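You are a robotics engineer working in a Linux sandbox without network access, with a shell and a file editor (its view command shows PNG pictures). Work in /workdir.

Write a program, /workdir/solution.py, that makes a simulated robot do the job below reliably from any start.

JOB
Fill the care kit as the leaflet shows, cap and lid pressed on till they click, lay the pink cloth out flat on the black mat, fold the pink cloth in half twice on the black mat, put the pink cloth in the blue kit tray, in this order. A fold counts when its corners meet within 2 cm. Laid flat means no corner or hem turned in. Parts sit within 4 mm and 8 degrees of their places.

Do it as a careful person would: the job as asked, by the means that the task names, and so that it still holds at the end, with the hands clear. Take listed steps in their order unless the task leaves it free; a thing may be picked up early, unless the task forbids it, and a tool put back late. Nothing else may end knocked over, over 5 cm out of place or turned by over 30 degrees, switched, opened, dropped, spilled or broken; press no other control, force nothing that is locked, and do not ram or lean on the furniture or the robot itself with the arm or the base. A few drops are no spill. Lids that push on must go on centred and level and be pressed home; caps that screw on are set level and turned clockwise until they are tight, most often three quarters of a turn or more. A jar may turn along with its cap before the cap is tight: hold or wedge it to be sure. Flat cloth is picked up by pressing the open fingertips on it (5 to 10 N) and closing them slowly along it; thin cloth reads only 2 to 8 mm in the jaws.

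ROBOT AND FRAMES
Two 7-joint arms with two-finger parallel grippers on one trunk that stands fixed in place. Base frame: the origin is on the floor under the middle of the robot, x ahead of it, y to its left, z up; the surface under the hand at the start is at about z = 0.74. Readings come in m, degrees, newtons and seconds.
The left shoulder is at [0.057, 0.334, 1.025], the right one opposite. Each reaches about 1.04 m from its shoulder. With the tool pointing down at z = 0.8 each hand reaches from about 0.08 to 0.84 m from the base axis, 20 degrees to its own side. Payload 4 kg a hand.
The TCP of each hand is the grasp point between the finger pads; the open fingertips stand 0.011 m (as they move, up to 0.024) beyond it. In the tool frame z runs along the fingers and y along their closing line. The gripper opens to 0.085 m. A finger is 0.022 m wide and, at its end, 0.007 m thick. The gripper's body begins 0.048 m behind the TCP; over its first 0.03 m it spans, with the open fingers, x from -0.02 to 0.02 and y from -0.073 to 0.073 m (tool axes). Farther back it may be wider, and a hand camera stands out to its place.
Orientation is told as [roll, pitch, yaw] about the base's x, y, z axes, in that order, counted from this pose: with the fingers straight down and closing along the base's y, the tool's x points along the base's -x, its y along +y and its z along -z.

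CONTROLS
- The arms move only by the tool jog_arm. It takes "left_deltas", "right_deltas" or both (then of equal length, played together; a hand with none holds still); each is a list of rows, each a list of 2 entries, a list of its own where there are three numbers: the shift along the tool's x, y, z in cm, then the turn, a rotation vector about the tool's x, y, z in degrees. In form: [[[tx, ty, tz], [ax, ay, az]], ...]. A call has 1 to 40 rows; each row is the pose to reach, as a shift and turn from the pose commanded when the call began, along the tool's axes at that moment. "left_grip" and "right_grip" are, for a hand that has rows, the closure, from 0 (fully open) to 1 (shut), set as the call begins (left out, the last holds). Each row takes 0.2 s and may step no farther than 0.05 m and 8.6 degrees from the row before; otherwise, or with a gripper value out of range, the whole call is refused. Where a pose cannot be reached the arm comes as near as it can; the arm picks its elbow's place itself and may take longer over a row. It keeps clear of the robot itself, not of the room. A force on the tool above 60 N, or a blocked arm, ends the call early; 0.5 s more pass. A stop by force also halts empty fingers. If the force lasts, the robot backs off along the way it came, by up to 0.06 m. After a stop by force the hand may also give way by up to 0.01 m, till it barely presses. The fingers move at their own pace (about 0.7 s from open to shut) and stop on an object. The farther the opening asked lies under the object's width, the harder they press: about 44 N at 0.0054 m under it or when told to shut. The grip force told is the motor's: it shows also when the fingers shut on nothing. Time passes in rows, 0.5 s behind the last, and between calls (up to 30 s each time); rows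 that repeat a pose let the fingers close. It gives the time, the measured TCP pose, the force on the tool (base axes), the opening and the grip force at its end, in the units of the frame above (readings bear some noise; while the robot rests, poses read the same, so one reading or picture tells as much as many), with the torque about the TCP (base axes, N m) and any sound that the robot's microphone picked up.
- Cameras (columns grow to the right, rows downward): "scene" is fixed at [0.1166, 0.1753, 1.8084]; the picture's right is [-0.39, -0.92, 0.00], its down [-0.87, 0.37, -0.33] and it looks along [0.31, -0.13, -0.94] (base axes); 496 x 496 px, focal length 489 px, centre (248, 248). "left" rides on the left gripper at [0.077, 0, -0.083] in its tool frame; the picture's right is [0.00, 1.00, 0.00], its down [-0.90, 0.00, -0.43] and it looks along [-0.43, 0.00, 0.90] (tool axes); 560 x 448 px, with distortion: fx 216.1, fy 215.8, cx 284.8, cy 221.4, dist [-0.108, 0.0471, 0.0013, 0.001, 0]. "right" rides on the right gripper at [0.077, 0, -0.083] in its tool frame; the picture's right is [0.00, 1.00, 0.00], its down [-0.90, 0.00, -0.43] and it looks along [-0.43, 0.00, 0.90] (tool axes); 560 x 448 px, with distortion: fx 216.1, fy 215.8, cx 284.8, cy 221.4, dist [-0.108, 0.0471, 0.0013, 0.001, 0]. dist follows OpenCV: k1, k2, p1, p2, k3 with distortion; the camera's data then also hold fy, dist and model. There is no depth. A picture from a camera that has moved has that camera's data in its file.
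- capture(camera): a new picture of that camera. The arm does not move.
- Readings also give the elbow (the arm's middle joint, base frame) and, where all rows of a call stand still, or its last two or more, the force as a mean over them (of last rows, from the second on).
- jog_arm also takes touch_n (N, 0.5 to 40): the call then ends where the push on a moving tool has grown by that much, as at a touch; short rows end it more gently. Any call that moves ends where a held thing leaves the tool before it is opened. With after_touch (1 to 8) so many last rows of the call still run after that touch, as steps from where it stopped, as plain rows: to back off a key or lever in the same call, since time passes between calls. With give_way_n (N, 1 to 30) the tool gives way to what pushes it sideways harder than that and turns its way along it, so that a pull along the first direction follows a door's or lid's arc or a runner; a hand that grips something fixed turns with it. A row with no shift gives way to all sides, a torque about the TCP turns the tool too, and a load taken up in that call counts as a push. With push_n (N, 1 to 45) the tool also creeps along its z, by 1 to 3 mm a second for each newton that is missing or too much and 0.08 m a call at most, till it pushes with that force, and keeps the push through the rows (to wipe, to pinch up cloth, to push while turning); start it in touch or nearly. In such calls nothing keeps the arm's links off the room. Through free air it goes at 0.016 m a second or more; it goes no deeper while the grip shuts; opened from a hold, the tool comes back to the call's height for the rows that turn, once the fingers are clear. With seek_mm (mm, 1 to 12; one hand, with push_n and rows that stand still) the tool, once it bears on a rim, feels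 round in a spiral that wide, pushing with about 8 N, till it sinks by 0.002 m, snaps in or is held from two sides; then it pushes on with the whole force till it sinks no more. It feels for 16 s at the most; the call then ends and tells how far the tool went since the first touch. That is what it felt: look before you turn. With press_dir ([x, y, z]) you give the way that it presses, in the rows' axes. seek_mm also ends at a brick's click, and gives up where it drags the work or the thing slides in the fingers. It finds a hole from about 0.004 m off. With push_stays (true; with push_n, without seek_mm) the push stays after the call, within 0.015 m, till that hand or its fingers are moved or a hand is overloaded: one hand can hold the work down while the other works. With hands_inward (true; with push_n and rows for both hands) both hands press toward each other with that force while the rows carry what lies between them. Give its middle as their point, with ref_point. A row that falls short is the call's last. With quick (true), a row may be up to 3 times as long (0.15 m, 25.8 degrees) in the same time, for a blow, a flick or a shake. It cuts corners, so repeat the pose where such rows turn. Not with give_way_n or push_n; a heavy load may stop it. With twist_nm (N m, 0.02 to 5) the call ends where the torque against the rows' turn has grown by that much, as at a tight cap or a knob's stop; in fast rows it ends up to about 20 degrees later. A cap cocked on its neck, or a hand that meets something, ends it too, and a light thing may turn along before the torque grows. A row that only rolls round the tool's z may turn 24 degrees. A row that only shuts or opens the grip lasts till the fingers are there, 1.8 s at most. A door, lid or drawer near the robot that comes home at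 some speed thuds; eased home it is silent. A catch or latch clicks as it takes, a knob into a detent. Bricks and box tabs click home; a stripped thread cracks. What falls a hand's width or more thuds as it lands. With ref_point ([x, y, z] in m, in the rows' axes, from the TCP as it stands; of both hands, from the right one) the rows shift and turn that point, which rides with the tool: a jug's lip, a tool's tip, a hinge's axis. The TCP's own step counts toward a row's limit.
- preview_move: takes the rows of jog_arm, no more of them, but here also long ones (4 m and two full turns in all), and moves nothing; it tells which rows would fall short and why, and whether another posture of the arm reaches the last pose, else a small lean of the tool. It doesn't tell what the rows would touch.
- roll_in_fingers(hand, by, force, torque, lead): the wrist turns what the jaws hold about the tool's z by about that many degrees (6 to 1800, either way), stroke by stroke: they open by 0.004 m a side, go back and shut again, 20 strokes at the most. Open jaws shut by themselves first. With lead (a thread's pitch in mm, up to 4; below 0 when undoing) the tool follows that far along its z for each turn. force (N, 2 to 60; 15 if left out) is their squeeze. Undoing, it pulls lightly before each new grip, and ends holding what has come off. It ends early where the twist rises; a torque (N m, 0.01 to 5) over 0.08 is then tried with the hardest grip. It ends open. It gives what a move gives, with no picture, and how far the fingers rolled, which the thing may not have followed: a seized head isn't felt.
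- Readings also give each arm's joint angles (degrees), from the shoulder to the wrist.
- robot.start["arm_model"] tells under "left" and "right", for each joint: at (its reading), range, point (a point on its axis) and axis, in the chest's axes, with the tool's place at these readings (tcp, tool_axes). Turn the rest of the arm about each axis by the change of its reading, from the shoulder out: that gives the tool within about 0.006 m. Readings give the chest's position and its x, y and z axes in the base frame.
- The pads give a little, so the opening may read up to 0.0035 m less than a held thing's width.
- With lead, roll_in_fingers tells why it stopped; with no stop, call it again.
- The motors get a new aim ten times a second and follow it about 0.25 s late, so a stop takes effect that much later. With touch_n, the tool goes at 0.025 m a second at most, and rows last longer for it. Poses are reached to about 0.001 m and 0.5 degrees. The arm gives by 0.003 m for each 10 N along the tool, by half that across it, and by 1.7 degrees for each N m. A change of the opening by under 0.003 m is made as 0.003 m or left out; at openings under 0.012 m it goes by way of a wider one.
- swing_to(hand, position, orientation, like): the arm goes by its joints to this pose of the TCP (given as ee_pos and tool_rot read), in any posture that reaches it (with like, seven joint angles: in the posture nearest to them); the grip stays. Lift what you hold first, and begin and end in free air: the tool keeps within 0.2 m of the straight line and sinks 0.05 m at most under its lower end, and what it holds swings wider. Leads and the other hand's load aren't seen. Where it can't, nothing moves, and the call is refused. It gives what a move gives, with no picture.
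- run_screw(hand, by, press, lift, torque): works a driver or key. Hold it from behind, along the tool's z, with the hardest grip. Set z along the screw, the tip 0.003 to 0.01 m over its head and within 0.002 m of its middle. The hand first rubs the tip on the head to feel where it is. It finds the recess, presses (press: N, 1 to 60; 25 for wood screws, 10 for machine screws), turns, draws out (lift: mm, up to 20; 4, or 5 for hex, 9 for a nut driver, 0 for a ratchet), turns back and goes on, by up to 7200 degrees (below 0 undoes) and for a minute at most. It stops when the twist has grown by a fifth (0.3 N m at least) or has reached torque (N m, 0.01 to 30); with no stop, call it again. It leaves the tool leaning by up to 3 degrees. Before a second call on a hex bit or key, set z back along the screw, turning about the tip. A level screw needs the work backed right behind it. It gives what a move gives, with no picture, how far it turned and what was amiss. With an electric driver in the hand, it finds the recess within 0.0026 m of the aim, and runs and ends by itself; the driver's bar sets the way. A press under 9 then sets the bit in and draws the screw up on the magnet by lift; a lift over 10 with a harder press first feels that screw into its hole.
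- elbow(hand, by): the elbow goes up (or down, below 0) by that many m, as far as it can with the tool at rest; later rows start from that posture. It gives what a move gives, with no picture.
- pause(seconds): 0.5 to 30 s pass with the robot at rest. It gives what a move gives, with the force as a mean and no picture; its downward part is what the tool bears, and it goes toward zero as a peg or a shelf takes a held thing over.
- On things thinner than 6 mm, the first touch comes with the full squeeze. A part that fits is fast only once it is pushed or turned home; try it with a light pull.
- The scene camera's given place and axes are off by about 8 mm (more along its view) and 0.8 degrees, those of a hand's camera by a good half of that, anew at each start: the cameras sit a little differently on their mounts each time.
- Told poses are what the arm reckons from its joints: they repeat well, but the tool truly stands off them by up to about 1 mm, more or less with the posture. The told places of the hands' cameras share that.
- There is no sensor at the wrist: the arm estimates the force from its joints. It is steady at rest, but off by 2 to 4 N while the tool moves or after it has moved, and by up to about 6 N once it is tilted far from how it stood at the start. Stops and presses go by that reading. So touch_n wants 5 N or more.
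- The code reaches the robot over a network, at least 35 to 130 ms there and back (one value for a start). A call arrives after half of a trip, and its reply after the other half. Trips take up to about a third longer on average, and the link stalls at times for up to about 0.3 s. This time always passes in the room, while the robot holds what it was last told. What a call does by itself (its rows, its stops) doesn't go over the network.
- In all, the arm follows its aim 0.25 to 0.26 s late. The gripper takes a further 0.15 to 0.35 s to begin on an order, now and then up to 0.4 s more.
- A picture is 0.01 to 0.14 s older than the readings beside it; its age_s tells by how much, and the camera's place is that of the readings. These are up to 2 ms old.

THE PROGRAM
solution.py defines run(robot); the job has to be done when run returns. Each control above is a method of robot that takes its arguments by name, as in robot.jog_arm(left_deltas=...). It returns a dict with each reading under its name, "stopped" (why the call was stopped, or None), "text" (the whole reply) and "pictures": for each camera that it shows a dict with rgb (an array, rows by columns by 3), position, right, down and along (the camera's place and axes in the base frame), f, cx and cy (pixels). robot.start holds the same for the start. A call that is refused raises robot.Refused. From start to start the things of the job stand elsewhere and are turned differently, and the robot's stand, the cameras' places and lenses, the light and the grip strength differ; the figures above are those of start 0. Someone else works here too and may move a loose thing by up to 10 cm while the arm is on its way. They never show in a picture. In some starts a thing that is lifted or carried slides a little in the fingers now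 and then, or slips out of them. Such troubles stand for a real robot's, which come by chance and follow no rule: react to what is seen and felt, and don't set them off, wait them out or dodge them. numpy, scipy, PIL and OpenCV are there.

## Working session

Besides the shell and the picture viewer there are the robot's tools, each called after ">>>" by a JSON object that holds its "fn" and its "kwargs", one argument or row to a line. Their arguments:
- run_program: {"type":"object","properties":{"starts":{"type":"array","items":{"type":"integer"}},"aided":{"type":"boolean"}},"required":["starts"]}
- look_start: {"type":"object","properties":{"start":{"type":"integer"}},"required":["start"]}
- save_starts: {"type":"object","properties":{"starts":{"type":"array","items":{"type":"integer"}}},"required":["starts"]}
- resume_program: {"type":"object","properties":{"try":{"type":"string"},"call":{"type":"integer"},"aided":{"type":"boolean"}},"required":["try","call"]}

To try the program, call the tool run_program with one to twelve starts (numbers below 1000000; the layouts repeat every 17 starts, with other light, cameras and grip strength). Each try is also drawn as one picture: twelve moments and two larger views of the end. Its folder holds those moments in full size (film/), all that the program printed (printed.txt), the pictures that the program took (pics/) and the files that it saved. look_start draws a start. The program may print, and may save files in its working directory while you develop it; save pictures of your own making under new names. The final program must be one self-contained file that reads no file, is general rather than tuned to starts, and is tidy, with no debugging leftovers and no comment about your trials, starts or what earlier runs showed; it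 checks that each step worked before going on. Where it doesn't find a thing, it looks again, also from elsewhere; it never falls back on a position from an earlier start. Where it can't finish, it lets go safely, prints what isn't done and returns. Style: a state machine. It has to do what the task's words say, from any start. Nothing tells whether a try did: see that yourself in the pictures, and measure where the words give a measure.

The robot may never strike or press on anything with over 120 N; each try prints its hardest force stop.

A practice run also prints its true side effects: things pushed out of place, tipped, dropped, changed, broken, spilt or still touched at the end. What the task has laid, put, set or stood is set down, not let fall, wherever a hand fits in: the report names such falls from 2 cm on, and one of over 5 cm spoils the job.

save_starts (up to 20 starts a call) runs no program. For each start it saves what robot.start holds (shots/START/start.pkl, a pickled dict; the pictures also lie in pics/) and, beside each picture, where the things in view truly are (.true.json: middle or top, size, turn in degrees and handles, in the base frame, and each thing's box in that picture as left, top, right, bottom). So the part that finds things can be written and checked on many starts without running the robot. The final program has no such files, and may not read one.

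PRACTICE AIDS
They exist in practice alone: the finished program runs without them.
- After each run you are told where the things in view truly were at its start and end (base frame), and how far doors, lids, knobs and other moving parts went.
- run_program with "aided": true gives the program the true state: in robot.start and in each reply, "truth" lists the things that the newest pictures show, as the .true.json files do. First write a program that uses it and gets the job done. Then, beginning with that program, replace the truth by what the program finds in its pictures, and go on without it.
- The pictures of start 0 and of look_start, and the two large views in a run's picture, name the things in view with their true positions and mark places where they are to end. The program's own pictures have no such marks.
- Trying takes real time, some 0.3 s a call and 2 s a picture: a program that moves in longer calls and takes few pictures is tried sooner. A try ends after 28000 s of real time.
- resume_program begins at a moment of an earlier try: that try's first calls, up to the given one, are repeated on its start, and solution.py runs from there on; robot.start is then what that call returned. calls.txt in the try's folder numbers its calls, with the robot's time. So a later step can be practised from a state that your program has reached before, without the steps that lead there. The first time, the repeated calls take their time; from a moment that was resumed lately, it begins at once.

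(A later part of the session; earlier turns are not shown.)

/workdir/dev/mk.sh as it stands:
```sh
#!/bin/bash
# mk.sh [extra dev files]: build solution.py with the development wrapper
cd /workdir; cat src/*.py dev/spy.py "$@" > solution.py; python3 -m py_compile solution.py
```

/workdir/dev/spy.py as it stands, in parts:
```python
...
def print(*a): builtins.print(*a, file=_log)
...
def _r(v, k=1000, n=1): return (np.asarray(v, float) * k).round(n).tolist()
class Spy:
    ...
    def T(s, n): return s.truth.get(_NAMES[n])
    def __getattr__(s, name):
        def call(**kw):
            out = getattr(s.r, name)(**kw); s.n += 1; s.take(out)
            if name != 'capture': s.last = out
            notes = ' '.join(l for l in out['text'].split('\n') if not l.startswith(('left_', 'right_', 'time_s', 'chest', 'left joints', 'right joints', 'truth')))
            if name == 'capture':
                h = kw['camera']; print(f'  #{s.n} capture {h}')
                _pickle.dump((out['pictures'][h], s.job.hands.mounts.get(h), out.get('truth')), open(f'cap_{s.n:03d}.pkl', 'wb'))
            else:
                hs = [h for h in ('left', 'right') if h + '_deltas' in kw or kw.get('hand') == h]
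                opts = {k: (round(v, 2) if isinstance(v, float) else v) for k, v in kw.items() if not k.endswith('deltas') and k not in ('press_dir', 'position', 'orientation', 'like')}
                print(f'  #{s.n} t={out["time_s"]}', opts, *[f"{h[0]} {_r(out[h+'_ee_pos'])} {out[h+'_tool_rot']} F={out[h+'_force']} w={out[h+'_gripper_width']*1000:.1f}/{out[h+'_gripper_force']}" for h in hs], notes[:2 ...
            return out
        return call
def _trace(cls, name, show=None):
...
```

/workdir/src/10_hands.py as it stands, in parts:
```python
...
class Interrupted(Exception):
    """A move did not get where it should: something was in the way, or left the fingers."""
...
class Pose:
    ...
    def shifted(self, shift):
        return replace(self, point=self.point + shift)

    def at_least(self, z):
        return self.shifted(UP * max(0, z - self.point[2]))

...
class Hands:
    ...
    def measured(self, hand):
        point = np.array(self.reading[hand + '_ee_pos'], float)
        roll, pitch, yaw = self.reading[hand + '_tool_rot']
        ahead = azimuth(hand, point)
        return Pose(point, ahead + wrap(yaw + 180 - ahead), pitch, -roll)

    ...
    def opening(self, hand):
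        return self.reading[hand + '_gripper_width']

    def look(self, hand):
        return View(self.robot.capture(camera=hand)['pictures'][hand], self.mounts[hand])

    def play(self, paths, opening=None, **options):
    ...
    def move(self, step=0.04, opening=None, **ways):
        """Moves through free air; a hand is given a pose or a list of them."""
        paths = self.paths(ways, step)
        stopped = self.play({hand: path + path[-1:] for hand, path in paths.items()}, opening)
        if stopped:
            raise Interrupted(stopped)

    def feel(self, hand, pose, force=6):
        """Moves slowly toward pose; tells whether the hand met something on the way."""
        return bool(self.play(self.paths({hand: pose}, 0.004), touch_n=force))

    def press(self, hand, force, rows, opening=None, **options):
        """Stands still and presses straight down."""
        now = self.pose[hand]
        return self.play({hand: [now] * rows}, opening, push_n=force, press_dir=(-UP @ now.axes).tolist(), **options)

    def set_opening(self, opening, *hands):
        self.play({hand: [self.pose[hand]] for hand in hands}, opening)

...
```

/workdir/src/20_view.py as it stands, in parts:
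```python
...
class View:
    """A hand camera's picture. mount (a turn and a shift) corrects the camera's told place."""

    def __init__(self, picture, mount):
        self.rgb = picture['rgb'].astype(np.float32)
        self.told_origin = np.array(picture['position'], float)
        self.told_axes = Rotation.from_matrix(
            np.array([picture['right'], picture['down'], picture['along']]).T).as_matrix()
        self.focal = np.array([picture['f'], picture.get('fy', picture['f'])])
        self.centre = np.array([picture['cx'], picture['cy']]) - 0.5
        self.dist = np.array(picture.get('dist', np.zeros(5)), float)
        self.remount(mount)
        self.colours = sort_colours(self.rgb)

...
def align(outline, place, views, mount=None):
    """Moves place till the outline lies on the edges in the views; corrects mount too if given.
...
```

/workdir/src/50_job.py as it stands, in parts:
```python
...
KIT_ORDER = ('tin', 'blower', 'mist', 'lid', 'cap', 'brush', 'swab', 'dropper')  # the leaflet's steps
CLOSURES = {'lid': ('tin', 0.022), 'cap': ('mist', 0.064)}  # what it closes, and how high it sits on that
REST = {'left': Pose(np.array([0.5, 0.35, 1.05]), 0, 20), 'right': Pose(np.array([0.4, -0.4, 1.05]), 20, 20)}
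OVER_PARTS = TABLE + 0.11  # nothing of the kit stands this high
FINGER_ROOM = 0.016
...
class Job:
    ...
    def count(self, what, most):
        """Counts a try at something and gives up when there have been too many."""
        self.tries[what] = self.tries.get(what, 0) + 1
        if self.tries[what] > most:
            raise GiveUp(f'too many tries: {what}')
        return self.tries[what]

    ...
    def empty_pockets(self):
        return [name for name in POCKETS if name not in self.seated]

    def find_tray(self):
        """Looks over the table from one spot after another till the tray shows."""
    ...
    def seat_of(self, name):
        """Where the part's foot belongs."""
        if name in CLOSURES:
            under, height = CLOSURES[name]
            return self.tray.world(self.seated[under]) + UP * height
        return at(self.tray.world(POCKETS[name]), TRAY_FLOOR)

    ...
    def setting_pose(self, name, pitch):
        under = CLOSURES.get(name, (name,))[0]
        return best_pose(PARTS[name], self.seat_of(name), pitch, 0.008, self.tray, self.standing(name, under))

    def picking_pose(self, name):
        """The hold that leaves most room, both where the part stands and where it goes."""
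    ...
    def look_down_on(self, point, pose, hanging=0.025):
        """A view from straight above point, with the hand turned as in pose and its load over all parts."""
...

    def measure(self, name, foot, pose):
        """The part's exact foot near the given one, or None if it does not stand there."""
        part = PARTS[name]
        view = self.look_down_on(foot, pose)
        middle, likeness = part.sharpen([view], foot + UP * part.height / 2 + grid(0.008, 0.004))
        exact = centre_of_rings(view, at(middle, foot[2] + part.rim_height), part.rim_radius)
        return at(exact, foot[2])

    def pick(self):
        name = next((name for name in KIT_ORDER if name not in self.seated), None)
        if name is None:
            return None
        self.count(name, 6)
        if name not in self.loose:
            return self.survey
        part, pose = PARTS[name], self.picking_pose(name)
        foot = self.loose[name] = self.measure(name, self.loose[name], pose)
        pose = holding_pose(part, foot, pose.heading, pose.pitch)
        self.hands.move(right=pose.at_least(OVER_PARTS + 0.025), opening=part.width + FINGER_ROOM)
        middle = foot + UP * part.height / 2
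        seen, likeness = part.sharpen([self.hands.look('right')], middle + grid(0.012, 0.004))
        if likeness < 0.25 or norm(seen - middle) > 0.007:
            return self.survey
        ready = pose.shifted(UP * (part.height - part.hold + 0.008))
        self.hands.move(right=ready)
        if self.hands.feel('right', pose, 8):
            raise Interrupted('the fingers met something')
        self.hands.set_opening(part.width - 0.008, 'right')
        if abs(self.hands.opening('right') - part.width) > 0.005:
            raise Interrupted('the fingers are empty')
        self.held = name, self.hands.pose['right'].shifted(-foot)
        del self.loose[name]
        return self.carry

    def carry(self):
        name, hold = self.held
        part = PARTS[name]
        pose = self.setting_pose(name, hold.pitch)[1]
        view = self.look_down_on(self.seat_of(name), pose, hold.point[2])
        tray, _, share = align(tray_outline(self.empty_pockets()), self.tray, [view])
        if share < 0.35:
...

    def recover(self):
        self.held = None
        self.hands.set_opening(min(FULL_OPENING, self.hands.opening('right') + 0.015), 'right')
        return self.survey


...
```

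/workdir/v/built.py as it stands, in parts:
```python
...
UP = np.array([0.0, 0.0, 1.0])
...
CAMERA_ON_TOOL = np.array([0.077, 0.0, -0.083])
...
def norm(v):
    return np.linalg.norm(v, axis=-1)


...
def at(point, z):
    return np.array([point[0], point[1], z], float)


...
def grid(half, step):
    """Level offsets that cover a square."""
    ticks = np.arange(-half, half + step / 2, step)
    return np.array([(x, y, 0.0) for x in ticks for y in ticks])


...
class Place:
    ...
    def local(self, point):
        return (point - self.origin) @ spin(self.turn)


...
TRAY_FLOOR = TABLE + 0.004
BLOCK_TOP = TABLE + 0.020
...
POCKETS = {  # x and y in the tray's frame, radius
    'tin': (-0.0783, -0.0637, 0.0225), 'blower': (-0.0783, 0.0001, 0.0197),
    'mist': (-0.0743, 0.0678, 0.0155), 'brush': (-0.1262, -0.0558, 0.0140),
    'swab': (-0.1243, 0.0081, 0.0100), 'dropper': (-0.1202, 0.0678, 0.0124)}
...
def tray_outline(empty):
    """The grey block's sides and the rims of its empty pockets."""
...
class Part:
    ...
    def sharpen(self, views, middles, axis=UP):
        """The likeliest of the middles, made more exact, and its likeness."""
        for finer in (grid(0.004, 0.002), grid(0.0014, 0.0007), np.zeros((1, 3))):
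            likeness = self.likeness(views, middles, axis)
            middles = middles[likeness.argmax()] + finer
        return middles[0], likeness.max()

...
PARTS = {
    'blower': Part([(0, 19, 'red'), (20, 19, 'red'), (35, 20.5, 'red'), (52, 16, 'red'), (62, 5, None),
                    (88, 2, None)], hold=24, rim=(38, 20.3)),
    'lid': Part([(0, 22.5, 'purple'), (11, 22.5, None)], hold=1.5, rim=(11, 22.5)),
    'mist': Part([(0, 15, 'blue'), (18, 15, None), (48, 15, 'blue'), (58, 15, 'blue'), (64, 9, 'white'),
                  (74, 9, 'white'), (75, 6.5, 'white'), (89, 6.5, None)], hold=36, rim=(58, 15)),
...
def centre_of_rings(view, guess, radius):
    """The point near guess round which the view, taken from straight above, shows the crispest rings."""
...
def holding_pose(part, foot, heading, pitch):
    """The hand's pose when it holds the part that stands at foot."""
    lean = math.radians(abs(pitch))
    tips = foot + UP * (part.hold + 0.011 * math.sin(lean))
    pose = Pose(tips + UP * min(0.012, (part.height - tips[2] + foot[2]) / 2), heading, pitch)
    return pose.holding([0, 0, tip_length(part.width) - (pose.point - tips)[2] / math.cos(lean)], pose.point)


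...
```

```bash
cd /workdir; python3 - <<'E'
s=open('src/20_view.py').read()
s=s.replace('''    """A hand camera's picture. mount (a turn and a shift) corrects the camera's told place."""

    def __init__(self, picture, mount):''','''    """A hand camera's picture, taken from origin. mount (a turn and a shift) corrects the camera's place."""

    def __init__(self, picture, origin, mount):''').replace("np.array(picture['position'], float)","origin")
open('src/20_view.py','w').write(s)
s=open('src/10_hands.py').read()
s=s.replace('''        return View(self.robot.capture(camera=hand)['pictures'][hand], self.mounts[hand])
''','''        self.reading = self.robot.capture(camera=hand)
        now = self.measured(hand)
        return View(self.reading['pictures'][hand], now.point + now.axes @ CAMERA_ON_TOOL, self.mounts[hand])

    def heard_click(self):
        return any(word in self.reading['text'].partition('heard')[2] for word in ('snap', 'click'))
''')
open('src/10_hands.py','w').write(s)
s=open('src/50_job.py').read()
s=s.replace("('tin', 0.022), 'cap': ('mist', 0.064)","('tin', 0.024), 'cap': ('mist', 0.066)")
a=s.index("    def measure(self"); b=s.index("    def recover(self")
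s=s[:a]+'''    def measure(self, name, foot, pose):
        """The exact foot of the part that stands near the given one."""
        part = PARTS[name]
        view = self.look_down_on(foot, pose)
        middle, _ = part.sharpen([view], foot + UP * part.height / 2 + grid(0.004, 0.004))
        return at(centre_of_rings(view, at(middle, foot[2] + part.rim_height), part.rim_radius), foot[2])

    def stands_at(self, name, foot):
        """Does the hand's camera, from where it is, see the part standing at foot?"""
        part = PARTS[name]
        middle = foot + UP * part.height / 2
        seen, likeness = part.sharpen([self.hands.look('right')], middle + grid(0.012, 0.004))
        return likeness > 0.25 and norm(seen - middle) < 0.005

    def pick(self):
        name = next((name for name in KIT_ORDER if name not in self.seated), None)
        if name is None:
            return None
        self.count(name, 6)
        if name not in self.loose:
            return self.survey
        part, pose = PARTS[name], self.picking_pose(name)
        foot = self.loose[name] = self.measure(name, self.loose[name], pose)
        pose = holding_pose(part, foot, pose.heading, pose.pitch)
        self.hands.move(right=pose.at_least(OVER_PARTS + 0.025), opening=part.width + FINGER_ROOM)
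        if not self.stands_at(name, foot):
            return self.survey
        if self.hands.feel('right', pose, 8):
            raise Interrupted('the fingers met something')
        self.hands.set_opening(part.width - 0.011, 'right')
        if not -0.009 < self.hands.opening('right') - part.width < 0.003:
            raise Interrupted('the fingers are empty')
        self.held = name, pose.shifted(-foot)
        del self.loose[name]
        return self.carry

    def carry(self):
        name, hold = self.held
        part = PARTS[name]
        pose = self.setting_pose(name, hold.pitch)[1]
        view = self.look_down_on(self.seat_of(name), pose, hold.point[2])
        tray, _, share = align(tray_outline(self.empty_pockets()), self.tray, [view])
        if share < 0.35:
            self.find_tray()
            return self.carry
        self.tray = tray
        seat = self.seat_of(name)
        if name in CLOSURES:
            under = PARTS[CLOSURES[name][0]]
            rim = centre_of_rings(view, at(seat, TRAY_FLOOR + under.rim_height), under.rim_radius)
            entry = TRAY_FLOOR + under.height
        else:
            rim = centre_of_rings(view, at(seat, BLOCK_TOP), POCKETS[name][2])
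            entry = BLOCK_TOP
        self.goal = holding_pose(part, at(rim, seat[2]), pose.heading, hold.pitch)
        self.hands.move(right=[self.goal.at_least(OVER_PARTS + hold.point[2]),
                               self.goal.shifted(UP * (entry - seat[2] + 0.02))])
        return self.press_on if name in CLOSURES else self.insert

    def short_of_goal(self):
        return self.hands.measured('right').point[2] - self.goal.point[2]

    def insert(self):
        self.hands.feel('right', self.goal.shifted(-UP * 0.004))
        if self.short_of_goal() > 0.003:
            self.hands.press('right', 12, 3, seek_mm=4)
        return self.let_go

    def press_on(self):
        self.hands.feel('right', self.goal.shifted(-UP * 0.004))
        for force in (20, 30):
            if not self.hands.heard_click():
                self.hands.press('right', force, 6)
        return self.let_go

    def let_go(self):
        name, _ = self.held
        self.hands.set_opening(PARTS[name].width + 0.008, 'right')
        self.held = None
        self.hands.move(right=self.hands.pose['right'].at_least(OVER_PARTS + 0.035))
        self.stands_at(name, self.seat_of(name))
        self.seated[name] = self.tray.local(self.seat_of(name))
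        return self.pick

'''+s[b:]
open('src/50_job.py','w').write(s)
s=open('dev/spy.py').read()
s=s.replace("_pickle.dump((out['pictures'][h], s.job.hands.mounts.get(h), out.get('truth'))","s.job.hands.reading = out; q = s.job.hands.measured(h); _pickle.dump((out['pictures'][h], q.point + q.axes @ CAMERA_ON_TOOL, s.job.hands.mounts.get(h), out.get('truth'))")
s=s.replace("            return out\n        return call","""                if s.job.held and s.T(s.job.held[0]): t = s.T(s.job.held[0]); print('      inhand', s.job.held[0], _r(np.array(t['centre']) - out['right_ee_pos'], n=0), t['tilt'])
            return out
        return call""")
open('dev/spy.py','w').write(s)
E
dev/mk.sh
```

```text
(no output)
```

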